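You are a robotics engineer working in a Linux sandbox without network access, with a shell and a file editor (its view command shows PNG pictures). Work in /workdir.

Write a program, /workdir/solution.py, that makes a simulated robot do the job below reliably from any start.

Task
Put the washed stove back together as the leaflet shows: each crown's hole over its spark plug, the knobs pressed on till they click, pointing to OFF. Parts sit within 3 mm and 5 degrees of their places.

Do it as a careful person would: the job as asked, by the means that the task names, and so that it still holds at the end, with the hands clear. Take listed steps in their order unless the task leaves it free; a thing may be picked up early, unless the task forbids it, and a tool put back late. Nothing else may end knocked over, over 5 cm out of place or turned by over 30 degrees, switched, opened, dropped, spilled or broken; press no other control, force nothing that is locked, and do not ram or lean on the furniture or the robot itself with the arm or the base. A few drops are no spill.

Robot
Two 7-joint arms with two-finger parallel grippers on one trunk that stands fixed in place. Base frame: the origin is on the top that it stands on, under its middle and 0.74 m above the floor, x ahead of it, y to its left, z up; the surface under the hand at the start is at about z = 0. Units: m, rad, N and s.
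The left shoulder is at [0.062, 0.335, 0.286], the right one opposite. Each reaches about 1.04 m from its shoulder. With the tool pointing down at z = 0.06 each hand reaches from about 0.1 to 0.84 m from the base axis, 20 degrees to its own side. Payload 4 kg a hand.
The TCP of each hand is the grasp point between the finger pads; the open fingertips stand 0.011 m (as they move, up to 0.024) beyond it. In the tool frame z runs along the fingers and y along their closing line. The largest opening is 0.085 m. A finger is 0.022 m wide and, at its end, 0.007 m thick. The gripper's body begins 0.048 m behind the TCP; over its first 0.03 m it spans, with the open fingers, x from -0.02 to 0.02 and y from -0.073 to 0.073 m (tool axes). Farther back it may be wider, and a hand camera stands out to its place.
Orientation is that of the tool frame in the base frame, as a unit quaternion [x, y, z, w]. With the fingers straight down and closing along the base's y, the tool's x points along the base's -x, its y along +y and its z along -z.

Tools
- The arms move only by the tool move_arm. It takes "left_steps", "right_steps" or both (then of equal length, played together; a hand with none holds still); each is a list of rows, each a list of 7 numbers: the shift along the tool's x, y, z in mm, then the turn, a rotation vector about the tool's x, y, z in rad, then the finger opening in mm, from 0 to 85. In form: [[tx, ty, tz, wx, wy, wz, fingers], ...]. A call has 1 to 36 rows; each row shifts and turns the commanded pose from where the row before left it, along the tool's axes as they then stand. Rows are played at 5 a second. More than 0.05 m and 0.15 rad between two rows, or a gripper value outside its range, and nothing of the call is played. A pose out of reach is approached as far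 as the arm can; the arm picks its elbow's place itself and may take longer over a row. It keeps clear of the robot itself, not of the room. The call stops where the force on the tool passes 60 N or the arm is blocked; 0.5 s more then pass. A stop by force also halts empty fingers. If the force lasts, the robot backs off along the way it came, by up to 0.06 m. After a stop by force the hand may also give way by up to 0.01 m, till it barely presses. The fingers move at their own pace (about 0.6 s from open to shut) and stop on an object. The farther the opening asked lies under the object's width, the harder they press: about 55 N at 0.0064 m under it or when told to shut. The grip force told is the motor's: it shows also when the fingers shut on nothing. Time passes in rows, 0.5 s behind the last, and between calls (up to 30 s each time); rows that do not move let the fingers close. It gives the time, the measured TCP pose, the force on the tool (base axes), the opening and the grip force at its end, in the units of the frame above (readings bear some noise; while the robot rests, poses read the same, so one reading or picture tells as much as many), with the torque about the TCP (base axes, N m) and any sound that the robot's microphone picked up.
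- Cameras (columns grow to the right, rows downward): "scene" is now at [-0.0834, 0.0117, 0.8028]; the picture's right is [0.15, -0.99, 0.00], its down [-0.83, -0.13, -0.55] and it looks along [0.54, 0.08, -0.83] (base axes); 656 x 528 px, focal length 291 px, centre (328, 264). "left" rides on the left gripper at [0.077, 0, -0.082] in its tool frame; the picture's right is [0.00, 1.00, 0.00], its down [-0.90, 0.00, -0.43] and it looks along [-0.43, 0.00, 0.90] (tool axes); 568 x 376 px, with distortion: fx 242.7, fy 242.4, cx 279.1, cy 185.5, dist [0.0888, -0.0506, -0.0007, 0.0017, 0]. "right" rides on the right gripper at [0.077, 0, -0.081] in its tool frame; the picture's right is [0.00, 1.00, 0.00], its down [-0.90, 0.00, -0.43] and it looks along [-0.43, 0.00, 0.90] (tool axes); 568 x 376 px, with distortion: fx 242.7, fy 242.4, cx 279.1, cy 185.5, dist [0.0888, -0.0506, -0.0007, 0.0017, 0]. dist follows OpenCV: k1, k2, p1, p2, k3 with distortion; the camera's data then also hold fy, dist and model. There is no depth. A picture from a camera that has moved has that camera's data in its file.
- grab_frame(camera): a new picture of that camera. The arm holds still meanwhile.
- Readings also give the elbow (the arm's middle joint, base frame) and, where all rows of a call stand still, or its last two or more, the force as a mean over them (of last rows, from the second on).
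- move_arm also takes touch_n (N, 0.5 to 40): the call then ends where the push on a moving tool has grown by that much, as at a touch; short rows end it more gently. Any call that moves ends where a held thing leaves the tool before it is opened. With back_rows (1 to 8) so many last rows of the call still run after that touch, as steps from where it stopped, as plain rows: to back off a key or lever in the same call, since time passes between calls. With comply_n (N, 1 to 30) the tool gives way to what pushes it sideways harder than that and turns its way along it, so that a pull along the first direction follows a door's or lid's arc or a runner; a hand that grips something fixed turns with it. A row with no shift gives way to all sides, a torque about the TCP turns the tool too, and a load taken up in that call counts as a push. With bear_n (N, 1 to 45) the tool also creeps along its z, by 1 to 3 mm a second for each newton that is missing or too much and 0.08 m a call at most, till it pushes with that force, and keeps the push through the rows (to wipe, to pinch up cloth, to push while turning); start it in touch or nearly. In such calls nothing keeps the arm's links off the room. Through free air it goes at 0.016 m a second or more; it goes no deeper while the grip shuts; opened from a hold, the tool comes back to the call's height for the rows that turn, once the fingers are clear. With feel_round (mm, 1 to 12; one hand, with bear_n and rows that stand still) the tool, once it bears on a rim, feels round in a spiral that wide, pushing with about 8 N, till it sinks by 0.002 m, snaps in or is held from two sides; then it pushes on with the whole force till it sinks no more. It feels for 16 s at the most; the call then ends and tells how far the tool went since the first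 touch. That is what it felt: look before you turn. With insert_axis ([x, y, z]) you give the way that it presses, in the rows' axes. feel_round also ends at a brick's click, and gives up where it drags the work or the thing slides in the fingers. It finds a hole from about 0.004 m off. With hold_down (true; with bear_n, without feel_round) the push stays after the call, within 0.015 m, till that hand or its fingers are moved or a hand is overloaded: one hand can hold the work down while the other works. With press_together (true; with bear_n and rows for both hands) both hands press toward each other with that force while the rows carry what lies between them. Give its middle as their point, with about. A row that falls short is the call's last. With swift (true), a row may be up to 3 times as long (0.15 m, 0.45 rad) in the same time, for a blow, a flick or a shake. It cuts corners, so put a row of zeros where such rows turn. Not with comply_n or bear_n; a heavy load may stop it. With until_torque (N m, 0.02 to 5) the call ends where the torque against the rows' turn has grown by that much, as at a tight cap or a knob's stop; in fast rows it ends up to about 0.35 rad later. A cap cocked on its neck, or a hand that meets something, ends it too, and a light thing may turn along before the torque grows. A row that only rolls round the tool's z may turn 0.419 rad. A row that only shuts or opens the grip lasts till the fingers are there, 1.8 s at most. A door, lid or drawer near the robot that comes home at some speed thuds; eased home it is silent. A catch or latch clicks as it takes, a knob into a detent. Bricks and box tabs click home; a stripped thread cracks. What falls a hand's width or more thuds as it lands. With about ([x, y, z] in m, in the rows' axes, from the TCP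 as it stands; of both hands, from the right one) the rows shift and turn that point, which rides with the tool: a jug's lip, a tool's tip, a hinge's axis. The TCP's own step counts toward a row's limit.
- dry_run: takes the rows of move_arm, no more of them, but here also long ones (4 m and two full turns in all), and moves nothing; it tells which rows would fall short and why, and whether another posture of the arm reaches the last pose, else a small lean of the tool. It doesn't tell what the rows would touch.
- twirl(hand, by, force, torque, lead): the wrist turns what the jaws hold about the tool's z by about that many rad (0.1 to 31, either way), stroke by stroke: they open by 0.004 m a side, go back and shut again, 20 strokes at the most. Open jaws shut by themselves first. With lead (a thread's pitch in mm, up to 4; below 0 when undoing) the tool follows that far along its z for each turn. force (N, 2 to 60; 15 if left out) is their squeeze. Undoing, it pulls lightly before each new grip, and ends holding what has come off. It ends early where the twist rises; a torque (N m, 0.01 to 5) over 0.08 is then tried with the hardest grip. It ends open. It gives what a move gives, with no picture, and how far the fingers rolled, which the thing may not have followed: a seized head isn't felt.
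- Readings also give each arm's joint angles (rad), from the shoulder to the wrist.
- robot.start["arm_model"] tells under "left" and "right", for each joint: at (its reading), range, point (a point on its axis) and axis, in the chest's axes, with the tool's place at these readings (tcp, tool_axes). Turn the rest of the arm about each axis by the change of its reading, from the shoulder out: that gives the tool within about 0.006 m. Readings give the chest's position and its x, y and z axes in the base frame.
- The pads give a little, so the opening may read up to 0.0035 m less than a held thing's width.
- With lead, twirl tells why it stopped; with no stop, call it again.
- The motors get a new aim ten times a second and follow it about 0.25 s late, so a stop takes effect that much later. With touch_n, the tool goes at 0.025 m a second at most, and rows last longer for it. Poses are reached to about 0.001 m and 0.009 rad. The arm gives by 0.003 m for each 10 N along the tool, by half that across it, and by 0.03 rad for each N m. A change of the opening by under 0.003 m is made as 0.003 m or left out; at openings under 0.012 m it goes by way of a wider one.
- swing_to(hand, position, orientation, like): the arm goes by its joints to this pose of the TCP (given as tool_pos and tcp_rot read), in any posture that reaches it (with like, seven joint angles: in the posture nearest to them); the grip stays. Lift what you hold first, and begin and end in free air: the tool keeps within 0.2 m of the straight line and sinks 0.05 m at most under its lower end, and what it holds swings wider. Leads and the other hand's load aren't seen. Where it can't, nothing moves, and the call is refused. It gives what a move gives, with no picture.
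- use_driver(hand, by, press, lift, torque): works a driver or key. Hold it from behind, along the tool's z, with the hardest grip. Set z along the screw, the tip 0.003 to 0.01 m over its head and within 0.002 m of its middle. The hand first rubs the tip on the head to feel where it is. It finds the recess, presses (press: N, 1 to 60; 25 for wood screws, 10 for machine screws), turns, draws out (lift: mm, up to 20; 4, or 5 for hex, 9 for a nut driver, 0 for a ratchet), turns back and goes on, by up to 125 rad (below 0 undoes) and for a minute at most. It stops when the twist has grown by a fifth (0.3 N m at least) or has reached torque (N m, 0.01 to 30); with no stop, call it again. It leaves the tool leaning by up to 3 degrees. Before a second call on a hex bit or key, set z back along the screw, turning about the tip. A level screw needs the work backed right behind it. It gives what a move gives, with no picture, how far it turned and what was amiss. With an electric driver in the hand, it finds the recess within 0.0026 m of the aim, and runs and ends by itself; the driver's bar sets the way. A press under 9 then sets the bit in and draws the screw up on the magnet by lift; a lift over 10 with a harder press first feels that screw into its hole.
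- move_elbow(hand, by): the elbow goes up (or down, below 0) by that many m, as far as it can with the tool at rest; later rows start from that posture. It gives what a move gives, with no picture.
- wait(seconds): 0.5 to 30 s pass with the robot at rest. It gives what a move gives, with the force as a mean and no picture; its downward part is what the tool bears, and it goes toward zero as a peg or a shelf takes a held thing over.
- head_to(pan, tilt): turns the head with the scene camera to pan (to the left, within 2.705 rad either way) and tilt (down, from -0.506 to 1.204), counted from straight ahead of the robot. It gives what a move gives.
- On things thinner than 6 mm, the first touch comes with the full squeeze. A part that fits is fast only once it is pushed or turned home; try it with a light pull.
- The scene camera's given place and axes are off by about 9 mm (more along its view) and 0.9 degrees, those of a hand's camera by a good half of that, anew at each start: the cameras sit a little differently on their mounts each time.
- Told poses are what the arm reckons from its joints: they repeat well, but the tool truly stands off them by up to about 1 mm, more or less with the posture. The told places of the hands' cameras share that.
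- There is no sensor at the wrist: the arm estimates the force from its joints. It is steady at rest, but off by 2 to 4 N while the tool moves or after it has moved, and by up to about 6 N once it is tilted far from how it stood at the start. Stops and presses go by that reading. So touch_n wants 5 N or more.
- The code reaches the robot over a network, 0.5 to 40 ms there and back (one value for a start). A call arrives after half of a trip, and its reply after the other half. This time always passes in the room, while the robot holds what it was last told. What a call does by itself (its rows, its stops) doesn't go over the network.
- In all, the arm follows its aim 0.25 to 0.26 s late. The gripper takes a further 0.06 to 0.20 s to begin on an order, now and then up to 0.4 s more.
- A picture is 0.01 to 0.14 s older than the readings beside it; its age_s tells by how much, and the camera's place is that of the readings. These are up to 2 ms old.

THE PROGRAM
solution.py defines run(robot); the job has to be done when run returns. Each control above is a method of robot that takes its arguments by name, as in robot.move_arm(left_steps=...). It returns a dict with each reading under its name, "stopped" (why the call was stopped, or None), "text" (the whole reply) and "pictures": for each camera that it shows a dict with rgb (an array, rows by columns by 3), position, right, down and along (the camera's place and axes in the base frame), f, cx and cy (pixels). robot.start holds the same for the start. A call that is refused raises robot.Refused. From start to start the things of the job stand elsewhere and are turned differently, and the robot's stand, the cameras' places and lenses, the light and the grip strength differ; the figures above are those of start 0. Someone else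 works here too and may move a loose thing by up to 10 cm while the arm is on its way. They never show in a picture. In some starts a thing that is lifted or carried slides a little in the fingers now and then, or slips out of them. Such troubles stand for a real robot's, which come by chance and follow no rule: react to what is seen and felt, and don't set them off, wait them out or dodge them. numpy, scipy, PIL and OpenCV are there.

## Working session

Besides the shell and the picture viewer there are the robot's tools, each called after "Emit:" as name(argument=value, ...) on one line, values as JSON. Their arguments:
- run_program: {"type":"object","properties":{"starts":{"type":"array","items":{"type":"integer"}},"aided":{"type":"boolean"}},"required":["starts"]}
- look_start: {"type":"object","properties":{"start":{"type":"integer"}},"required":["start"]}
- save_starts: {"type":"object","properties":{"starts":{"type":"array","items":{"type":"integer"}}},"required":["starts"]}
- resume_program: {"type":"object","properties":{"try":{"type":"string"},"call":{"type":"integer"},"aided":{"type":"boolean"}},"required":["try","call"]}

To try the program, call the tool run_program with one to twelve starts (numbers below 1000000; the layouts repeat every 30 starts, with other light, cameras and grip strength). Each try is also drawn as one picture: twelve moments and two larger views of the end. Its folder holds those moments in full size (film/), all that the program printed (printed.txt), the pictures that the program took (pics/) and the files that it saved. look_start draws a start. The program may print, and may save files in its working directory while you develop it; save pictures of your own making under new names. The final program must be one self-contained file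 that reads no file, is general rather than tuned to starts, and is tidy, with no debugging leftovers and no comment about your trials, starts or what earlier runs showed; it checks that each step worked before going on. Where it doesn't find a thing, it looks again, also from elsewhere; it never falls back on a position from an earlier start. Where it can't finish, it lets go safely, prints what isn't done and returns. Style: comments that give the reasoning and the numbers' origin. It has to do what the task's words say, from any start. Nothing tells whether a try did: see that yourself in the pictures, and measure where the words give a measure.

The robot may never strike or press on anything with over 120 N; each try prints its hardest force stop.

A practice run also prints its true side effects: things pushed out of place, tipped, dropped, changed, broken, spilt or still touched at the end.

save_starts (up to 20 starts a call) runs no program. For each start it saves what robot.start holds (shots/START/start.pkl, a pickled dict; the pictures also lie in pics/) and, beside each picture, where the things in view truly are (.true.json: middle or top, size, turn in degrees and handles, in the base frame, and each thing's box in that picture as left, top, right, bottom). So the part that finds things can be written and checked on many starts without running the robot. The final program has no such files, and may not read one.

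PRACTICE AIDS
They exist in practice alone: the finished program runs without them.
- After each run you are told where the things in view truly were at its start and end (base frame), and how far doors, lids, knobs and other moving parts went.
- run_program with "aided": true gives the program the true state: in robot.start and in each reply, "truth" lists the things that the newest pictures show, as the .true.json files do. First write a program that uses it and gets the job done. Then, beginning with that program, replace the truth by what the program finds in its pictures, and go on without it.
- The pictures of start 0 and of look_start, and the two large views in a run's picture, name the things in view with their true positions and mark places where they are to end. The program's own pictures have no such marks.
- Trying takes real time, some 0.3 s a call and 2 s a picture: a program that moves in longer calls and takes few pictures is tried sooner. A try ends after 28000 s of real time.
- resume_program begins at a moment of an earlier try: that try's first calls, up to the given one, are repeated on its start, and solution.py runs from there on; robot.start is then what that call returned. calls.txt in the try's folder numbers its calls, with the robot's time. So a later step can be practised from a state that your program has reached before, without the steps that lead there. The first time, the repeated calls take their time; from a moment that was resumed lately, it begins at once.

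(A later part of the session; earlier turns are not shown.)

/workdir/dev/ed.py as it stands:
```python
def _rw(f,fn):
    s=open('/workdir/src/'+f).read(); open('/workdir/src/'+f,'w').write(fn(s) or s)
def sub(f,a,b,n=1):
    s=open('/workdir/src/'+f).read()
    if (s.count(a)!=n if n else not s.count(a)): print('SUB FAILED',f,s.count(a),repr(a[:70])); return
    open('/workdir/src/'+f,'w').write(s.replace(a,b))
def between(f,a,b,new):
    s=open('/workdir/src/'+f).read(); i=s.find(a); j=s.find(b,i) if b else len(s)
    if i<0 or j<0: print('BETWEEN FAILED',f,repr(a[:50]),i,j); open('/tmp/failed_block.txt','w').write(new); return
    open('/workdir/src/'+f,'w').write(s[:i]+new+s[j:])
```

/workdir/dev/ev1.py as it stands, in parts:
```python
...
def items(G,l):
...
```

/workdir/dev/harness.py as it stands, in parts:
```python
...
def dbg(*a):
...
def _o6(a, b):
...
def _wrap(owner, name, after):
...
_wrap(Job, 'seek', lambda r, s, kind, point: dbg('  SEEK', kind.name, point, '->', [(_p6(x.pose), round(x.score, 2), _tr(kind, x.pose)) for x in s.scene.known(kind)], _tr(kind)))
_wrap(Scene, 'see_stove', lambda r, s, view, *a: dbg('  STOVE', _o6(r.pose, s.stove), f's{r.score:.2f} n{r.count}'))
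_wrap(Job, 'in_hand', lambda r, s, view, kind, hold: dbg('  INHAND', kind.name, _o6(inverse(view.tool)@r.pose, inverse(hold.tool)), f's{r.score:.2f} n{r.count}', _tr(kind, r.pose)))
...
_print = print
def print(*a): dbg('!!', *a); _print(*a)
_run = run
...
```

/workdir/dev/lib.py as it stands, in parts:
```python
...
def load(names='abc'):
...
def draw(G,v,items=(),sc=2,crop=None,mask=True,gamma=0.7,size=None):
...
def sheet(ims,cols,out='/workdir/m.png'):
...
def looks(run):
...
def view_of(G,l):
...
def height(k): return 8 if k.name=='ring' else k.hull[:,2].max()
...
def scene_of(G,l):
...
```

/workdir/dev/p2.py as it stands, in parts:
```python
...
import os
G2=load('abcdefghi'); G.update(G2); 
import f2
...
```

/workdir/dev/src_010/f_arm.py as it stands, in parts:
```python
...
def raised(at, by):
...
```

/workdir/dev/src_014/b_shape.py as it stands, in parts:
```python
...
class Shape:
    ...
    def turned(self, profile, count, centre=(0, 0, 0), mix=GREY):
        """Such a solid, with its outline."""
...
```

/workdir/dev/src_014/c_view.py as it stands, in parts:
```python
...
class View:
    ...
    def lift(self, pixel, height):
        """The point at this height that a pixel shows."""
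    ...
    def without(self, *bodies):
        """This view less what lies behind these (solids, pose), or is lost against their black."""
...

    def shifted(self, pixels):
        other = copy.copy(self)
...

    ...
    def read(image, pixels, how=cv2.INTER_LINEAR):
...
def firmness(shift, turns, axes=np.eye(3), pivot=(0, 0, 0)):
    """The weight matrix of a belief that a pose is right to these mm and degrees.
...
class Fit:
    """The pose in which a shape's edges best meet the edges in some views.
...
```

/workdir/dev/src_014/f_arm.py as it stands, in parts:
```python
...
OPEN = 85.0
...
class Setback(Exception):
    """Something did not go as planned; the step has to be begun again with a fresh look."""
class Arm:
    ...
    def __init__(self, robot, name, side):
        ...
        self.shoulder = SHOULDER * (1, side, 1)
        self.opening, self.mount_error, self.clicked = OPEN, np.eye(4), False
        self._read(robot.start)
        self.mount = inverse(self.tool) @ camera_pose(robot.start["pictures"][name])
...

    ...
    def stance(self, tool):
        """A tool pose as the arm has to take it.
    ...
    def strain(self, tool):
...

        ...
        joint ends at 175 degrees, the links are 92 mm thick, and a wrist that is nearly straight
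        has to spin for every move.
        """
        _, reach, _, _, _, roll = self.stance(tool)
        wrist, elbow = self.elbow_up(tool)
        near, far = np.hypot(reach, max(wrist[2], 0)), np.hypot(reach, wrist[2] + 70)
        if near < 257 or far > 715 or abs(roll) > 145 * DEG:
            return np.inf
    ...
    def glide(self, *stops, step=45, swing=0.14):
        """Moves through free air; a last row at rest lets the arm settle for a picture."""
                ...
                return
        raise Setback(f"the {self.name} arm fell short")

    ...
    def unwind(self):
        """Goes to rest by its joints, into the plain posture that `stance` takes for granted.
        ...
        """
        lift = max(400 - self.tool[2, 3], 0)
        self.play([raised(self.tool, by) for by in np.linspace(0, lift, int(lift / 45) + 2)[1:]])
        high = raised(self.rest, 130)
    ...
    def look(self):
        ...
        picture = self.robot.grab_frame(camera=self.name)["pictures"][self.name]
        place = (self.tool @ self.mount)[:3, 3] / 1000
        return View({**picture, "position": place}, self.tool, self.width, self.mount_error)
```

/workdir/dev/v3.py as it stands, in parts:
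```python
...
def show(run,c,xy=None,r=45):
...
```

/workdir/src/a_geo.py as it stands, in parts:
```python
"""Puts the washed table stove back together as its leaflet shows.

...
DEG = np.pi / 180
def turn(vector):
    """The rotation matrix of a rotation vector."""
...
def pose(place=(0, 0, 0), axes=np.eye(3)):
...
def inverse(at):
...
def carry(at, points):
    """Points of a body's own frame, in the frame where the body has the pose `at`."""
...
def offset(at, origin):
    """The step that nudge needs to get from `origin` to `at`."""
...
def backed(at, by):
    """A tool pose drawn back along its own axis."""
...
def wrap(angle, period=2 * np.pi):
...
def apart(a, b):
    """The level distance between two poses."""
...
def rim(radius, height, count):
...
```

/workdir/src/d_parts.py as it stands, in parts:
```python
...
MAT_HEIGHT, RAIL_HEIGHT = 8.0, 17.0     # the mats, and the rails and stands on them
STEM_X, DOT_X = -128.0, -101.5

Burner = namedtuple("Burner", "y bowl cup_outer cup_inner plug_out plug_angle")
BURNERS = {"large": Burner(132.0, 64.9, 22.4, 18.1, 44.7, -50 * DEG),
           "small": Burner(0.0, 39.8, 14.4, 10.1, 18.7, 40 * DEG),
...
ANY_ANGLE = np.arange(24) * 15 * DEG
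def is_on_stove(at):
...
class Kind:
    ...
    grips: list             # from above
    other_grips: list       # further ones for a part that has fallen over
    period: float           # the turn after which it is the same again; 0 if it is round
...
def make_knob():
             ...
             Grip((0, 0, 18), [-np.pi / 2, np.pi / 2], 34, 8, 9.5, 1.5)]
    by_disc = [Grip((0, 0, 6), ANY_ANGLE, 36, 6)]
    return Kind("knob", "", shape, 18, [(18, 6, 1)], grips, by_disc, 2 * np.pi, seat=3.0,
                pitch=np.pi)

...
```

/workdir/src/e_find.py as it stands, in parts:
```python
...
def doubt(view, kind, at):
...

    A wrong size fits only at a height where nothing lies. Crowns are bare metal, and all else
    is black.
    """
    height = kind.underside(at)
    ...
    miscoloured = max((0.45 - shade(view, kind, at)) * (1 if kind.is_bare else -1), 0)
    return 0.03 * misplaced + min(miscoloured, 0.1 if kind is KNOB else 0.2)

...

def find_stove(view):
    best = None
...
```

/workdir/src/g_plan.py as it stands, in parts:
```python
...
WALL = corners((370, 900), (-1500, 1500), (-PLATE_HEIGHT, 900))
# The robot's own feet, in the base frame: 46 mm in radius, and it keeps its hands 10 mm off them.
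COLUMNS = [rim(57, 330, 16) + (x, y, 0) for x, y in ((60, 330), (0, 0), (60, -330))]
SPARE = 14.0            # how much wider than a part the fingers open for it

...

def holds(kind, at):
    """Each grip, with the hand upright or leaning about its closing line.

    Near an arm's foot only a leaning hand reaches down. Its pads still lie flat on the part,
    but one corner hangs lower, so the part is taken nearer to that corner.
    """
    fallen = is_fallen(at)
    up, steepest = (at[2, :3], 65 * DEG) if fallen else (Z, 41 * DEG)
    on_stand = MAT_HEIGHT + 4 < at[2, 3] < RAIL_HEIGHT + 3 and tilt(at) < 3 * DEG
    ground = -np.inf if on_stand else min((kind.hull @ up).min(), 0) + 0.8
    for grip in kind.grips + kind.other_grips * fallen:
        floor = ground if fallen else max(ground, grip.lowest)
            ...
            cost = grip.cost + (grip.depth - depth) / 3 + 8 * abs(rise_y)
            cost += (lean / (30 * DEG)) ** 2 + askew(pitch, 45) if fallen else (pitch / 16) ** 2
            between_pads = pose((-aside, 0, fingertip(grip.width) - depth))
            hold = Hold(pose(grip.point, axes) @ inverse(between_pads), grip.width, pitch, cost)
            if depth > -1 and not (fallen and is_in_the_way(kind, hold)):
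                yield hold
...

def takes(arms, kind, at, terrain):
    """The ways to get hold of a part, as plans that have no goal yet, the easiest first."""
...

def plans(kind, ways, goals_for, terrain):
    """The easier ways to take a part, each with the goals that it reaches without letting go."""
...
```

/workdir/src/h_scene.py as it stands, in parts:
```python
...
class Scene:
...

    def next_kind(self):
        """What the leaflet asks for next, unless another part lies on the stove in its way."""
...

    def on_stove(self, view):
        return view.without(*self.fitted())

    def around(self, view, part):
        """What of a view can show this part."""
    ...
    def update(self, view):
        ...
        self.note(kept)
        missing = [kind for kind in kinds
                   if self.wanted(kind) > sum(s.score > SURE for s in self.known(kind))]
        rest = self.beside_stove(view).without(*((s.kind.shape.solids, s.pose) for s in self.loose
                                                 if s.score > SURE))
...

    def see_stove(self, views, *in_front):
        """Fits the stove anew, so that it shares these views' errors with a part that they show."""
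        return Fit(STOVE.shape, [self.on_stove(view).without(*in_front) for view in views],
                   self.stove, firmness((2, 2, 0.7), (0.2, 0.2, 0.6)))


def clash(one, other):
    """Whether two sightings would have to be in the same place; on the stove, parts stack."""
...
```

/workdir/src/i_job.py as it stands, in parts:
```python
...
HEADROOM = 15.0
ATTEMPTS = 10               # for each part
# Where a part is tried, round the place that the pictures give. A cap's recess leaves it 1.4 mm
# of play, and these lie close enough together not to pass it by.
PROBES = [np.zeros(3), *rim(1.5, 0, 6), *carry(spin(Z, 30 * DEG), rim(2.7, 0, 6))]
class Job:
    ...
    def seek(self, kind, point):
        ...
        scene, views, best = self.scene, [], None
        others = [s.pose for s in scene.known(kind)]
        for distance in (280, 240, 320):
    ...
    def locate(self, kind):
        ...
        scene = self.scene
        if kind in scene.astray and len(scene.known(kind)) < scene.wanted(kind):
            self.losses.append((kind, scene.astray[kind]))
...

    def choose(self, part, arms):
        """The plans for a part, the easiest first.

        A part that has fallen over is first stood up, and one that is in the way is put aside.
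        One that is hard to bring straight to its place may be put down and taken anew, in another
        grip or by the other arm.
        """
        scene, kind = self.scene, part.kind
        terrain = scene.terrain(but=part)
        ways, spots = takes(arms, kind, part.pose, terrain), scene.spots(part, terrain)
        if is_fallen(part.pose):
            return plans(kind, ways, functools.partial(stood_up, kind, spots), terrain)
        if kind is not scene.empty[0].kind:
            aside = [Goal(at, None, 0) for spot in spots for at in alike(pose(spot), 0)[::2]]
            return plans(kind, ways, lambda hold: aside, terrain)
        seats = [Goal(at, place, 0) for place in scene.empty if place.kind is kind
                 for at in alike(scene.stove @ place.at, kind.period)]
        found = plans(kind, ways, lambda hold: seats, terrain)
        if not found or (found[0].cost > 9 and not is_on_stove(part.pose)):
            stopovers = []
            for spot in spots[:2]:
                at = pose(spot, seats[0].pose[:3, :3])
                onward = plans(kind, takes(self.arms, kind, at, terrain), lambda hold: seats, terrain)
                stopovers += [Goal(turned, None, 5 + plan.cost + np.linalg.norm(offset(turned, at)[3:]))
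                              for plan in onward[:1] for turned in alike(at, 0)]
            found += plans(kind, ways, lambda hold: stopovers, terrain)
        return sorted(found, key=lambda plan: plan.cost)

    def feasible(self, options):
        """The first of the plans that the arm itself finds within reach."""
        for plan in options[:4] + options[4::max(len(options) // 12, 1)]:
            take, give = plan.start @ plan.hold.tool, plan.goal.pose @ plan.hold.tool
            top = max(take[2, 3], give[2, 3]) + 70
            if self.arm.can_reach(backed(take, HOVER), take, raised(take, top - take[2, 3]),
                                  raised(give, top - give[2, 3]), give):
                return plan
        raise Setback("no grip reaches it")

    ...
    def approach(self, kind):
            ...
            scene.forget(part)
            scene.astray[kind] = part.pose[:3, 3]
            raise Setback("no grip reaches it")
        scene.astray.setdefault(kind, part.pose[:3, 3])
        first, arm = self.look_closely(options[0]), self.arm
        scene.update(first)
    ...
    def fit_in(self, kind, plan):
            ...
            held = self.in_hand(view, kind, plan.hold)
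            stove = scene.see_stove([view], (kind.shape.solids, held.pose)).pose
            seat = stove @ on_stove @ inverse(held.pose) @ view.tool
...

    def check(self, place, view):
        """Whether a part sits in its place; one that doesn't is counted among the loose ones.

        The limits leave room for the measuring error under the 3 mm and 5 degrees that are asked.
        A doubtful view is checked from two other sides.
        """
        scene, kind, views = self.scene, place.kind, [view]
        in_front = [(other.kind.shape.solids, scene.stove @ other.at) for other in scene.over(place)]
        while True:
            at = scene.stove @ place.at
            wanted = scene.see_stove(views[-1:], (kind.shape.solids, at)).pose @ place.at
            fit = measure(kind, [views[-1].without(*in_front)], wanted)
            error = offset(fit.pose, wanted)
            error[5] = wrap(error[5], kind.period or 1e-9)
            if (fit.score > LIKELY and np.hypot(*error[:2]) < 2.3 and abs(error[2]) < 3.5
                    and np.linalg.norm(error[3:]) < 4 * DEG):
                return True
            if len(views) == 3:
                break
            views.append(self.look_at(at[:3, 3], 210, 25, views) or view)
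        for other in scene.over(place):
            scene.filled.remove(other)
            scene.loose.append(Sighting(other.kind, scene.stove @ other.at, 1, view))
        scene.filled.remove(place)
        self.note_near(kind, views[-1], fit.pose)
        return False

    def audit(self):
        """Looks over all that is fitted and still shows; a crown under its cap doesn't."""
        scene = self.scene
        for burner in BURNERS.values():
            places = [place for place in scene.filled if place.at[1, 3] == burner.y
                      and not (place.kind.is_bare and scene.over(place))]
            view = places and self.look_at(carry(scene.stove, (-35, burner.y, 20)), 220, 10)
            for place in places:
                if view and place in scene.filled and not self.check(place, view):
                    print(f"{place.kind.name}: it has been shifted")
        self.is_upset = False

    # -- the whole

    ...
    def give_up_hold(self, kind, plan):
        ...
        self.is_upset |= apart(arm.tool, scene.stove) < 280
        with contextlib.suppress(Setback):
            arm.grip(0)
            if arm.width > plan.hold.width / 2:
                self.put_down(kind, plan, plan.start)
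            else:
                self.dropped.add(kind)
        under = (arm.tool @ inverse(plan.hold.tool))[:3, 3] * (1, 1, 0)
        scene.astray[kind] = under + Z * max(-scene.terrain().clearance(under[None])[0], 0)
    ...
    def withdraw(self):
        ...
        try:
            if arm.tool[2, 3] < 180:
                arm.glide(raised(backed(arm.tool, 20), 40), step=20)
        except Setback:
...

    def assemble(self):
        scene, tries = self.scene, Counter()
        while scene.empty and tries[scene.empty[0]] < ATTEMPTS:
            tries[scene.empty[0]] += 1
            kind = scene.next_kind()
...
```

```bash
cd /workdir/dev; cat > c1.py <<'EOF'
"""Offline: the seat check on recorded check/audit views (single views, level fit at seat height)."""
from lib import *
G=load('abcdefgh'); globals().update({k:G[k] for k in('pose','carry','tilt','DEG','Z','Fit','firmness','offset','inverse','turn','heading')})
import collections
rows=collections.defaultdict(list)
for run in sorted(f.split('/')[-2] for f in glob.glob('/workdir/runs/015_*/looks.pkl')):
    for l in looks(run):
        st=l['stack']
        if not (st[0]=='move' or 'audit' in st or 'check' in st): continue
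        sc=scene_of(G,l); v=view_of(G,l); c=v.lift(v.centre,90)
        ts=[t for t in l['truth'] if t['name']=='table stove']
        for p in sc.places:
            if not p.kind.is_flat: continue
            at=sc.stove@p.at
            if np.hypot(*(at[:2,3]-c[:2]))>(60 if st[0]!='move' else 75): continue
            there=p in sc.filled
            if not there and any(q in sc.filled for q in sc.places[sc.places.index(p):] if G['apart'](q.at,p.at)<1): continue
            front=[(o.kind.shape.solids,sc.stove@o.at) for o in sc.over(p)]
            stove=sc.see_stove([v],(p.kind.shape.solids,at)).pose; want=stove@p.at
            f=Fit(p.kind.shape,[v.without(*front)],want,firmness((4,4,.5),.5),reaches=(4,3,2,2))
            e=offset(f.pose,want)
            rows[p.kind.name,'there' if there else 'absent','covered' if front else 'open'].append((f.score,np.hypot(*e[:2]),f.count,v.name))
pickle.dump(dict(rows),open('/tmp/c1.pkl','wb'))
for k,r in sorted(rows.items()):
    s=np.array([x[0] for x in r]); d=np.array([x[1] for x in r])
    print(k,len(r),'score',np.percentile(s,[0,10,50,90,100]).round(2),'off',np.percentile(d,[50,90,100]).round(1),[x[3] for x in r if (x[1]>2.3 or x[0]<.45) and k[1]=='there'][:5])
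EOF
OMP_NUM_THREADS=1 python3 c1.py
```

```text
('centre cap', 'absent', 'open') 23 score [0.05 0.05 0.1  0.22 0.25] off [1.9 2.7 4.3] []
('centre cap', 'there', 'covered') 28 score [0.52 0.61 0.79 0.92 0.93] off [0.7 1.1 1.4] []
('centre cap', 'there', 'open') 19 score [0.51 0.53 0.64 0.81 0.93] off [0.5 2.5 2.7] ['015_32#204', '015_32#206', '015_32#208', '015_32#210']
('medium cap', 'absent', 'open') 12 score [0.11 0.14 0.29 0.35 0.36] off [1.8 2.5 2.7] []
('medium cap', 'there', 'covered') 26 score [0.31 0.43 0.57 0.66 0.76] off [0.6 1.3 1.4] ['015_40#172', '015_40#292', '015_47#282']
('medium cap', 'there', 'open') 11 score [0.76 0.79 0.84 0.89 0.91] off [0.6 0.8 1.2] []
('ring', 'absent', 'open') 12 score [0.05 0.06 0.08 0.13 0.37] off [1.1 2.6 3.3] []
('ring', 'there', 'covered') 47 score [0.19 0.38 0.55 0.8  0.84] off [1.1 1.9 2.7] ['015_35#243', '015_40#213', '015_40#284', '015_47#274', '015_52#279']
('ring', 'there', 'open') 11 score [0.72 0.72 0.81 0.83 0.84] off [0.9 1.5 1.9] []
('small cap', 'absent', 'open') 12 score [0.11 0.12 0.14 0.18 0.29] off [1.8 2.8 2.9] []
('small cap', 'there', 'covered') 29 score [0.35 0.47 0.74 0.87 0.95] off [1.3 2.2 2.4] ['015_40#288', '015_48#161', '015_52#283']
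('small cap', 'there', 'open') 20 score [0.52 0.61 0.75 0.86 0.86] off [0.7 2.  2.3] ['015_32#143']
```

```bash
cd /workdir; grep -n -A14 "centre cap t416.7" runs/015_start32/log.txt | cut -c1-330 | grep -v LOOSE; grep -A12 "knob: it slipped" runs/015_start57/log.txt | cut -c1-250 | tail -9;  python3 - <<'EOF'
import sys; sys.path.insert(0,'/workdir/dev')
from lib import *
G=load('abcdefgh'); ims=[]
L=[l for l in looks('015_start57') if l['call']>192 and 'seek' in l['stack']][:3]
for l in L: ims.append(draw(G,view_of(G,l),[],sc=.9,mask=False))
L=[l for l in looks('015_start32') if l['call']>216][:3]
for l in L: ims.append(draw(G,view_of(G,l),[],sc=.9,mask=False))
sheet(ims,3)
EOF
```

```text
451:===== centre cap t416.7
452-#254 move_arm l t423.9 n12  [-129.   62.  255.] F [2.1, 3.8, -1.9] w 85.1 q [133, 6, -25, 123, 43, 61, -70] ["left joints allow a turn about the tool's z of: [4.363, -1.745]"]
453-#255 pic left
455-#256 move_arm l t426.5 n9  [-120.1  -16.7  223.3] F [-0.1, 1.8, -2.1] w 85.1 q [127, 29, -8, 90, 22, 82, -89] ["left joints allow a turn about the tool's z of: [1.92, -0.698]"]
456-#257 pic left
458-#258 move_arm l t429.9 n8  [-111.1   27.3  243.7] F [-1.2, -0.1, -2.6] w 85.1 q [134, 18, -7, 104, 26, 75, -107] ["left hand out of reach, approached as far as the arm can: row 3 (row 3: the arm would meet the robot's body; short by 0.022 m and 0.122 rad)", "left joints allow a turn about the tool's z of: [0.698, 0.0]"]
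459-!! centre cap: the left arm fell short
460-===== centre cap t429.9
461-#259 move_arm l t430.7 n6  [-111.2   27.   243.5] F [-1.1, -0.4, -2.3] w 85.1 q [134, 18, -7, 104, 26, 75, -107] ["left hand out of reach, approached as far as the arm can: row 1 (row 1: the arm would meet the robot's body; short by 0.016 m and 0.122 rad)", "left joints allow a turn about the tool's z of: [0.698, 0.0]"]
462-!! centre cap: the left arm fell short
463-===== centre cap t430.7
464-#260 move_arm l t431.5 n6  [-111.2   27.   243.5] F [-1.2, 0.0, -2.3] w 85.1 q [134, 18, -7, 104, 26, 75, -107] ["left hand out of reach, approached as far as the arm can: row 1 (row 1: the arm would meet the robot's body; short by 0.016 m and 0.122 rad)", "left joints allow a turn about the tool's z of: [0.698, 0.0]"]
465-!! centre cap: the left arm fell short
#197 pic left
  LOOSE knob [224, -315, 7] 0.96; knob [291, -315, 8] 0.95; *knob [37, 394, 2] 0.93
#198 move_arm l t348.9 n9  [116.4 494.1 129.4] F [-0.2, -0.3, 0.6] w 85.3 q [-41, 11, 37, 140, -9, 44, 67] ["left joints allow a turn about the tool's z of: [2.094, -5.76]"]
#199 pic left
  LOOSE knob [224, -315, 7] 0.96; knob [291, -315, 8] 0.95; *knob [37, 392, 1] 0.93
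  SEEK knob [ 86.5 459.3   0. ] -> [('[223.9 -315.0 6.7 h51.3 t0.2]', 0.96, 'ERR [-1.2  0.  -1.9] dh 1.3 tilt 0.2/0'), ('[290.8 -315.2 8.0 h-162.7 t0.4]', 0.95, 'ERR [-0.2  0.8 -0.6] dh -0.7 tilt 0.4/0'), ('[36.5 392.3 0.5 h134.6 t2.7]', 0.94, 'ERR [
  PLAN knob 0 []
  PLAN knob 30 c6.5 left pitch 0 w34 roll 37->-25 goal [207.6 5.1 68.0 h-1.4 t0.0] 
#200 move_arm l t364.3 n36  [ 337.8 -201.1  238.4] F [-1.1, 0.4, -0.9] w 85.3 q [61, 44, -3, 54, 2, 83, -28] ["left joints allow a turn about the tool's z of: [3.84, -2.793]"]
```

View /workdir/m.png

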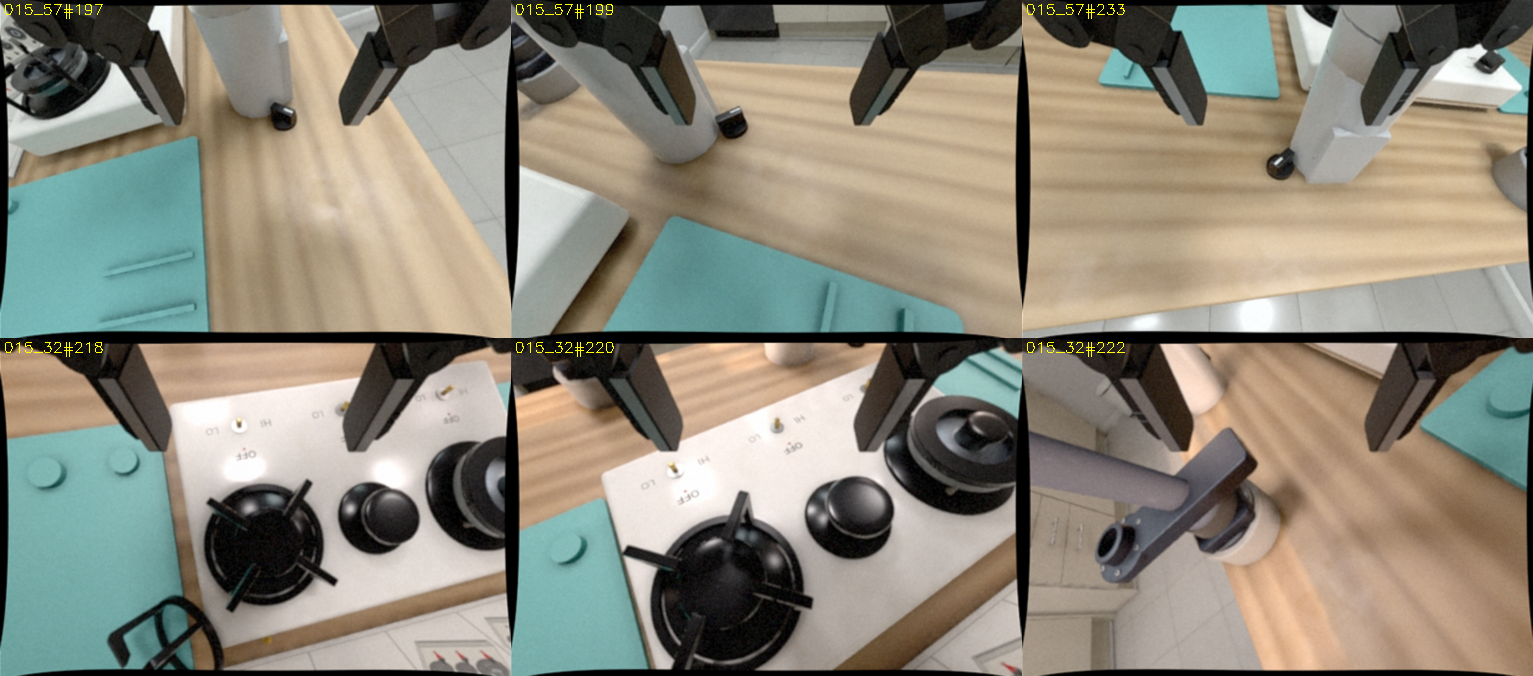

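```bash
cd /workdir; cat > /tmp/e4.py <<'EOF'
import sys; sys.path.insert(0,'/workdir/dev')
from ed import *
# ---- fallback grips
sub('g_plan.py','''def holds(kind, at):
    """Each grip, with the hand upright or leaning about its closing line.

    Near an arm's foot only a leaning hand reaches down. Its pads still lie flat on the part,
    but one corner hangs lower, so the part is taken nearer to that corner.
    """
    fallen = is_fallen(at)
    up, steepest = (at[2, :3], 65 * DEG) if fallen else (Z, 41 * DEG)
''','''def holds(kind, at, anyhow):
    """Each grip, with the hand upright or leaning about its closing line.

    Near an arm's foot only a leaning hand reaches down. Its pads still lie flat on the part,
    but one corner hangs lower, so the part is taken nearer to that corner. `anyhow` admits the
    grips and leans that will do for moving a part, though not for fitting it.
    """
    fallen = is_fallen(at)
    up, steepest = (at[2, :3], 65 * DEG) if anyhow else (Z, 41 * DEG)
''')
sub('g_plan.py','kind.other_grips * fallen','kind.other_grips * anyhow')
sub('g_plan.py','askew(pitch, 45) if fallen else','askew(pitch, 45) if anyhow else')
sub('g_plan.py','not (fallen and is_in_the_way','not (anyhow and is_in_the_way')
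between('g_plan.py','def takes(','def plans(','''def takes(arms, kind, at, terrain, anyhow=False):
    """The ways to get hold of a part, as plans that have no goal yet, the easiest first."""
    turns, found = [at] if kind.period else alike(at, 0), []
    # A round part that stands upright offers the same holds however it is turned.
    for group in [[turned] for turned in turns] if anyhow else [turns]:
        for hold, arm in itertools.product(holds(kind, group[0], anyhow), arms):
            costs = [effort(arm, hold, turned, terrain, True) for turned in group]
            found.append(Plan(min(costs) + hold.cost, arm, hold, group[np.argmin(costs)], None))
    return sorted((take for take in found if take.cost < np.inf), key=lambda take: take.cost)


''')
sub('d_parts.py','''    by_disc = [Grip((0, 0, 6), ANY_ANGLE, 36, 6)]
    return Kind("knob", "", shape, 18, [(18, 6, 1)], grips, by_disc, 2 * np.pi, seat=3.0,
''','''    others = [Grip((0, 0, 6), ANY_ANGLE, 36, 6)]
    for side in (-1, 1):    # off its middle, where something stands close by
        others += [grips[0]._replace(point=(14 * side, 0, 20), depth=7, cost=3),
                   grips[1]._replace(point=(0, 9 * side, 20), depth=7, cost=3)]
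    return Kind("knob", "", shape, 18, [(18, 6, 1)], grips, others, 2 * np.pi, seat=3.0,
''')
sub('d_parts.py','# further ones for a part that has fallen over','# further ones for a part that has fallen over or is hemmed in')
between('i_job.py','    def choose(','    def feasible(','''    def choose(self, part, arms):
        """The plans for a part, the easiest first.

        One that has fallen over or is hemmed in is first stood in the open.
        """
        kind, terrain = part.kind, self.scene.terrain(but=part)
        spots = self.scene.spots(part, terrain)
        found = [] if is_fallen(part.pose) else self.plain_plans(part, arms, spots, terrain)
        return found or plans(kind, takes(arms, kind, part.pose, terrain, anyhow=True),
                              functools.partial(stood_up, kind, spots), terrain)

    def plain_plans(self, part, arms, spots, terrain):
        """Plans for an upright part. If its turn hasn't come, it is put aside.

        One that is hard to bring straight to its place may be put down and taken anew, in another
        grip or by the other arm.
        """
        scene, kind = self.scene, part.kind
        ways = takes(arms, kind, part.pose, terrain)
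        if kind is not scene.empty[0].kind:
            aside = [Goal(at, None, 0) for spot in spots if not is_on_stove(pose(spot))
                     for at in alike(pose(spot), 0)[::2]]
            return plans(kind, ways, lambda hold: aside, terrain)
        seats = [Goal(at, place, 0) for place in scene.empty if place.kind is kind
                 for at in alike(scene.stove @ place.at, kind.period)]
        found = plans(kind, ways, lambda hold: seats, terrain)
        if not found or (found[0].cost > 9 and not is_on_stove(part.pose)):
            stopovers = []
            for spot in spots[:2]:
                at = pose(spot, seats[0].pose[:3, :3])
                onward = plans(kind, takes(self.arms, kind, at, terrain), lambda hold: seats, terrain)
                stopovers += [Goal(turned, None, 5 + plan.cost + np.linalg.norm(offset(turned, at)[3:]))
                              for plan in onward[:1] for turned in alike(at, 0)]
            found += plans(kind, ways, lambda hold: stopovers, terrain)
        return sorted(found, key=lambda plan: plan.cost)

''')
sub('i_job.py','''for spot in spots if not is_on_stove(pose(spot))
                     for at''','for spot in spots for at')
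# ---- keep off the robot's back; get out of a jam
sub('f_arm.py','''        has to spin for every move.
        """
        _, reach, _, _, _, roll = self.stance(tool)''','''        has to spin for every move. Round the back of the head's mast there is no way out again.
        """
        bearing, reach, _, _, _, roll = self.stance(tool)''')
sub('f_arm.py','or abs(roll) > 145 * DEG:','or abs(roll) > 145 * DEG or self.side * bearing < -100 * DEG:')
sub('f_arm.py','''        raise Setback(f"the {self.name} arm fell short")''','''        self.is_jammed = True
        raise Setback(f"the {self.name} arm fell short")''')
sub('f_arm.py','''        self.opening, self.mount_error, self.clicked = OPEN, np.eye(4), False
''','''        self.opening, self.mount_error = OPEN, np.eye(4)
        self.clicked = self.is_jammed = False
''')
sub('f_arm.py','''        lift = max(400 - self.tool[2, 3], 0)
''','''        self.is_jammed, lift = False, max(400 - self.tool[2, 3], 0)
''')
between('i_job.py','        try:\n            if arm.tool[2, 3] < 180:','    def assemble','''        with contextlib.suppress(Setback):
            if arm.tool[2, 3] < 180:
                arm.glide(raised(backed(arm.tool, 20), 40), step=20)
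        if arm.is_jammed:
            arm.unwind()

''')
# ---- the robot's feet are no parts
sub('g_plan.py','''COLUMNS = [rim(57, 330, 16) + (x, y, 0) for x, y in ((60, 330), (0, 0), (60, -330))]
''','''COLUMNS = [rim(57, 330, 16) + foot for foot in FEET]
''')
sub('g_plan.py',"# The robot's own feet, in the base frame: 46 mm in radius, and it keeps its hands 10 mm off them.","# The robot keeps its hands 10 mm off its own feet.")
sub('d_parts.py','''STEM_X, DOT_X = -128.0, -101.5
''','''STEM_X, DOT_X = -128.0, -101.5
FEET = np.array([(60, 330, 0), (0, 0, 0), (60, -330, 0)])   # the robot's own; 46 mm in radius
''')
sub('e_find.py','''    A wrong size fits only at a height where nothing lies. Crowns are bare metal, and all else
    is black.
''','''    A wrong size fits only at a height where nothing lies. Crowns are bare metal, and all else
    is black; but so are parts of the robot, which overhang its feet.
''')
sub('e_find.py','''    return 0.03 * misplaced + min(miscoloured, 0.1 if kind is KNOB else 0.2)''','''    is_robot = at[0, 3] < -60 or cdist(FEET[:, :2], [at[:2, 3]]).min() < 50 + height / 2
    return 0.03 * misplaced + min(miscoloured, 0.1 if kind is KNOB else 0.2) + 0.4 * is_robot''')
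# ---- search bookkeeping
sub('h_scene.py','''    def next_kind(self):''','''    def is_missing(self, kind):
        return self.wanted(kind) > sum(sighting.score > SURE for sighting in self.known(kind))

    def next_kind(self):''')
sub('h_scene.py','''        missing = [kind for kind in kinds
                   if self.wanted(kind) > sum(s.score > SURE for s in self.known(kind))]
''','''        missing = list(filter(self.is_missing, kinds))
''')
sub('i_job.py','others = [s.pose for s in scene.known(kind)]','others = [s.pose for s in scene.known(kind) if s.score > SURE]')
sub('i_job.py','if kind in scene.astray and len(scene.known(kind)) < scene.wanted(kind):','if kind in scene.astray and scene.is_missing(kind):')
sub('i_job.py','''            scene.astray[kind] = part.pose[:3, 3]
            raise Setback("no grip reaches it")''','''            scene.astray.setdefault(kind, part.pose[:3, 3])
            raise Setback("no grip reaches it")''')
# ---- the check
sub('c_view.py','''    def shifted(self, pixels):''','''    def moved(self, by):
        other = copy.copy(self)
        other.pose = by @ self.pose
        return other

    def shifted(self, pixels):''')
between('h_scene.py','    def see_stove(','def clash','''    def aligned(self, view, *in_front):
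        """A view, set so that the stove stands in it where the scene has it.

        That takes out what the arm is off by in its present posture.
        """
        return view.moved(self.stove @ inverse(self.see_stove(view, *in_front)))

    def see_stove(self, view, *in_front):
        """The stove's pose in a view, so that it shares that view's errors with a part there."""
        return Fit(STOVE.shape, [view.without(*self.fitted(), *in_front)], self.stove,
                   firmness((2, 2, 0.7), (0.2, 0.2, 0.6))).pose


''')
sub('h_scene.py','''    def on_stove(self, view):
        return view.without(*self.fitted())

''','')
sub('i_job.py','scene.see_stove([view], (kind.shape.solids, held.pose)).pose','scene.see_stove(view, (kind.shape.solids, held.pose))')
between('i_job.py','    def check(self','    # -- the whole','''    def check(self, place, view):
        """Whether a part sits in its place; one that doesn't is counted among the loose ones.

        One view has to show it well within the 3 mm and 5 degrees that are asked. If it doesn't,
        views from two other sides are added, which measure better.
        """
        scene, kind, at, views = self.scene, place.kind, self.scene.stove @ place.at, []
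        in_front = [(other.kind.shape.solids, scene.stove @ other.at) for other in scene.over(place)]
        in_front += [(s.kind.shape.solids, s.pose) for s in scene.loose]
        for share, least in ((0.75, 0.45), (0.8, 0.4), (0.95, 0.3)):
            view = self.look_at(at[:3, 3], 210, 25, views) or view if views else view
            views.append(scene.aligned(view, *in_front).without(*in_front))
            fit = measure_seated(kind, views, at)
            error = offset(fit.pose, at)
            error[5] = wrap(error[5], kind.period or 1e-9)
            sizes = np.hypot(*error[:2]) / 3, abs(error[2]) / 4.5, np.linalg.norm(error[3:]) / DEG / 5
            if fit.score > least and max(sizes) < share:
                return True
        if fit.count < 40:      # too little of it shows to doubt it
            return True
        for other in scene.over(place):
            scene.filled.remove(other)
            scene.loose.append(Sighting(other.kind, scene.stove @ other.at, 1, view))
        scene.filled.remove(place)
        self.note_near(kind, view, fit.pose)
        return False

    def audit(self):
        """Looks over all that is fitted, from the top down; a crown under its cap doesn't show."""
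        scene = self.scene
        for burner in BURNERS.values():
            middle = carry(scene.stove, (-35, burner.y, 20))
            covers = [s for s in scene.loose if s.kind.is_flat and apart(s.pose, pose(middle)) < 70]
            places = [place for place in scene.filled[::-1] if place.at[1, 3] == burner.y
                      and not (place.kind.is_bare and (scene.over(place) or covers))]
            view = places and self.look_at(middle, 220, 10)
            for place in places:
                if view and not self.check(place, view):
                    print(f"{place.kind.name}: it has been shifted")
        self.is_upset = False

''')
sub('e_find.py','def find_stove(','''def measure_seated(kind, views, seat):
    """The pose of a part that should be in its seat.

    Black on black, a cap's or the ring's size is seen too poorly to tell its height. But neither
    can stand high or aslant without also standing aside, so only that is measured.
    """
    if kind.is_flat:
        return Fit(kind.shape, views, seat, firmness((4, 4, 0.5), 0.5), reaches=(4, 3, 2, 2))
    return measure(kind, views, seat)


def find_stove(''')
EOF
python3 /tmp/e4.py
python3 - <<'EOF'
s=open('/workdir/dev/harness.py').read()
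s=s.replace("""_wrap(Scene, 'see_stove', lambda r, s, view, *a: dbg('  STOVE', _o6(r.pose, s.stove), f's{r.score:.2f} n{r.count}'))""","""_wrap(Scene, 'see_stove', lambda r, s, view, *a: dbg('  STOVE', _o6(r, s.stove)))
_wrap(globals(), 'measure_seated', lambda r, kind, views, seat: dbg('  INSEAT', kind.name, len(views), f's{r.score:.2f} n{r.count}', _o6(r.pose, seat)))""")
# keep the log even if the try is cut off
s=s.replace("""def print(*a): dbg('!!', *a); _print(*a)""","""def _save():
    open('log.txt', 'w').write('\\n'.join(_LOG)+'\\n'); _pk.dump(_REC, open('rec.pkl', 'wb')); _pk.dump(_LOOKS, open('looks.pkl', 'wb'))
def print(*a):
    dbg('!!', *a); _print(*a)
    if getattr(_SPY.r, 'offline', None) is not True: _save()""")
open('/workdir/dev/harness.py','w').write(s)
EOF
dev/build.sh 0; cd dev; cat > c2.py <<'EOF'
"""Offline: joint seat check of flat parts on the recorded audit views."""
from lib import *
G=load('abcdefgh'); globals().update({k:G[k] for k in('pose','carry','tilt','DEG','Z','Fit','firmness','offset','inverse','turn','heading')})
import collections
rows=collections.defaultdict(list)
for run in sorted(f.split('/')[-2] for f in glob.glob('/workdir/runs/015_*/looks.pkl')):
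    by=collections.defaultdict(list)
    for l in looks(run):
        if not ('audit' in l['stack'] or 'check' in l['stack']): continue
        sc=scene_of(G,l); v=view_of(G,l); c=v.lift(v.centre,90)
        for i,p in enumerate(sc.places):
            if p.kind.is_flat and p in sc.filled and np.hypot(*((sc.stove@p.at)[:2,3]-c[:2]))<60: by[i,len(sc.over(p))].append((sc,v))
    for (i,_),V in by.items():
        if len(V)<2: continue
        sc=V[0][0]; p=sc.places[i]; at=sc.stove@p.at; front=[(o.kind.shape.solids,sc.stove@o.at) for o in sc.over(p)]+[(s.kind.shape.solids,s.pose) for s in sc.loose]
        U=[sc.aligned(v,*front).without(*front) for _,v in V[:3]]
        for name,seat in (('true',at),('off4',pose((4,0,0))@at),('off8',pose((0,8,0))@at),('off15',pose((-10,11,0))@at)):
            f=G['measure_seated'](p.kind,U,seat); e=offset(f.pose,seat)
            rows[name,p.kind.name].append((f.score,np.hypot(*e[:2]),f.count,len(U)))
for k,r in sorted(rows.items()):
    r=np.array(r); ok=(r[:,0]>.3)&(r[:,1]<2.85)
    print(k,len(r),'pass',ok.sum(),'score',np.percentile(r[:,0],[0,50,100]).round(2),'off',np.percentile(r[:,1],[0,50,100]).round(1),'n',r[:,2].min())
EOF
OMP_NUM_THREADS=1 python3 c2.py
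cat > /tmp/k1.py <<'EOF'
import sys; sys.path.insert(0,'/workdir/dev')
from lib import *
G=load('abcdefghi'); globals().update({k:G[k] for k in('pose','carry','tilt','DEG','Z','turn')})
class R:
    start=pickle.load(open('/workdir/runs/015_start57/rec.pkl','rb'))[0][2]
l=looks('015_start57')[-1]; job=G['Job'](R); job.scene=sc=scene_of(G,l); sc.loose=[]
for r in (66,72,80):
  out=[]
  for h in range(0,180,15):
    a=110*DEG; part=G['Sighting'](G['KNOB'],pose((60+r*np.cos(a),330+r*np.sin(a),0),turn(Z*(a+h*DEG))),1,None); sc.loose=[part]
    P=job.choose(part,job.arms); out.append(f"{h}:{P[0].cost:.0f}/w{P[0].hold.width:.0f}/p{P[0].hold.pitch}" if P else f'{h}:-')
  print(r,' '.join(out))
EOF
OMP_NUM_THREADS=1 python3 /tmp/k1.py
```

```text
2086 solution.py
('off15', 'centre cap') 9 pass 0 score [0.11 0.13 0.14] off [0.4 1.5 1.8] n 80.0
('off15', 'medium cap') 4 pass 0 score [0.1  0.11 0.12] off [0.6 1.3 2.4] n 45.0
('off15', 'ring') 9 pass 0 score [0.05 0.11 0.16] off [0.9 2.3 4.3] n 66.0
('off15', 'small cap') 9 pass 0 score [0.04 0.08 0.16] off [1.  1.8 3.9] n 34.0
('off4', 'centre cap') 9 pass 5 score [0.31 0.67 0.81] off [0.2 2.7 3.2] n 95.0
('off4', 'medium cap') 4 pass 0 score [0.23 0.26 0.28] off [0.9 1.1 1.7] n 74.0
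('off4', 'ring') 9 pass 3 score [0.23 0.36 0.56] off [1.9 3.2 4.3] n 60.0
('off4', 'small cap') 9 pass 1 score [0.16 0.41 0.6 ] off [0.4 3.3 4. ] n 47.0
('off8', 'centre cap') 9 pass 0 score [0.13 0.18 0.44] off [0.6 2.3 6.5] n 91.0
('off8', 'medium cap') 4 pass 0 score [0.1  0.15 0.16] off [0.4 1.3 3.1] n 51.0
('off8', 'ring') 9 pass 0 score [0.13 0.21 0.28] off [1.6 4.  5.1] n 62.0
('off8', 'small cap') 9 pass 0 score [0.18 0.26 0.6 ] off [0.5 2.3 6.3] n 39.0
('true', 'centre cap') 9 pass 9 score [0.67 0.75 0.84] off [0.5 0.9 2.5] n 96.0
('true', 'medium cap') 4 pass 4 score [0.5  0.53 0.59] off [0.5 0.7 0.9] n 61.0
('true', 'ring') 9 pass 8 score [0.27 0.44 0.66] off [0.6 1.2 2.4] n 66.0
('true', 'small cap') 9 pass 9 score [0.49 0.59 0.66] off [0.9 1.4 2.1] n 50.0
66 0:10/w12/p-40 15:11/w12/p-48 30:- 45:- 60:- 75:- 90:10/w34/p-40 105:16/w34/p-40 120:- 135:- 150:- 165:16/w12/p-40
72 0:8/w36/p-40 15:8/w36/p-40 30:8/w36/p-40 45:8/w36/p-40 60:8/w36/p-40 75:8/w36/p-40 90:27/w34/p-40 105:8/w36/p-40 120:8/w36/p-40 135:8/w36/p-40 150:8/w36/p-40 165:8/w36/p-40
80 0:20/w12/p-40 15:26/w12/p-40 30:7/w12/p-40 45:8/w36/p-40 60:8/w36/p-40 75:27/w34/p-40 90:21/w34/p-40 105:21/w34/p-40 120:8/w36/p-40 135:8/w36/p-40 150:8/w36/p-40 165:7/w12/p-40
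```

```bash
cd /workdir; cat > /tmp/e5.py <<'EOF'
import sys; sys.path.insert(0,'/workdir/dev')
from ed import *
sub('i_job.py','''        for share, least in ((0.75, 0.45), (0.8, 0.4), (0.95, 0.3)):
''','''        for share, least in ((0.75, 0.45), (0.8, 0.4), (0.95, 0.2 if scene.over(place) else 0.3)):
''')
sub('i_job.py','''ATTEMPTS = 10               # for each part
''','''ATTEMPTS = 10               # for each part
PICTURES = 450              # for the whole job: five times what it takes if nothing goes wrong
''')
sub('i_job.py','''        while scene.empty and tries[scene.empty[0]] < ATTEMPTS:
''','''        while (scene.empty and tries[scene.empty[0]] < ATTEMPTS
               and sum(arm.pictures for arm in self.arms) < PICTURES):
''')
sub('f_arm.py','self.opening, self.mount_error = OPEN, np.eye(4)','self.opening, self.mount_error, self.pictures = OPEN, np.eye(4), 0')
sub('f_arm.py','''        place = (self.tool @ self.mount)[:3, 3] / 1000
''','''        place, self.pictures = (self.tool @ self.mount)[:3, 3] / 1000, self.pictures + 1
''')
EOF
python3 /tmp/e5.py; dev/build.sh 0.3; python3 -m pyflakes solution.py 2>/dev/null | head; for r in runs/015_*; do grep -c " pic " $r/log.txt; done 2>/dev/null | tr '\n' ' '; df -h /workdir | tail -1
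```

```text
2088 solution.py
82 78 91 87 80 81 82 76 84 84 83 /dev/vda        252G  2.9G   79G   4% /
```

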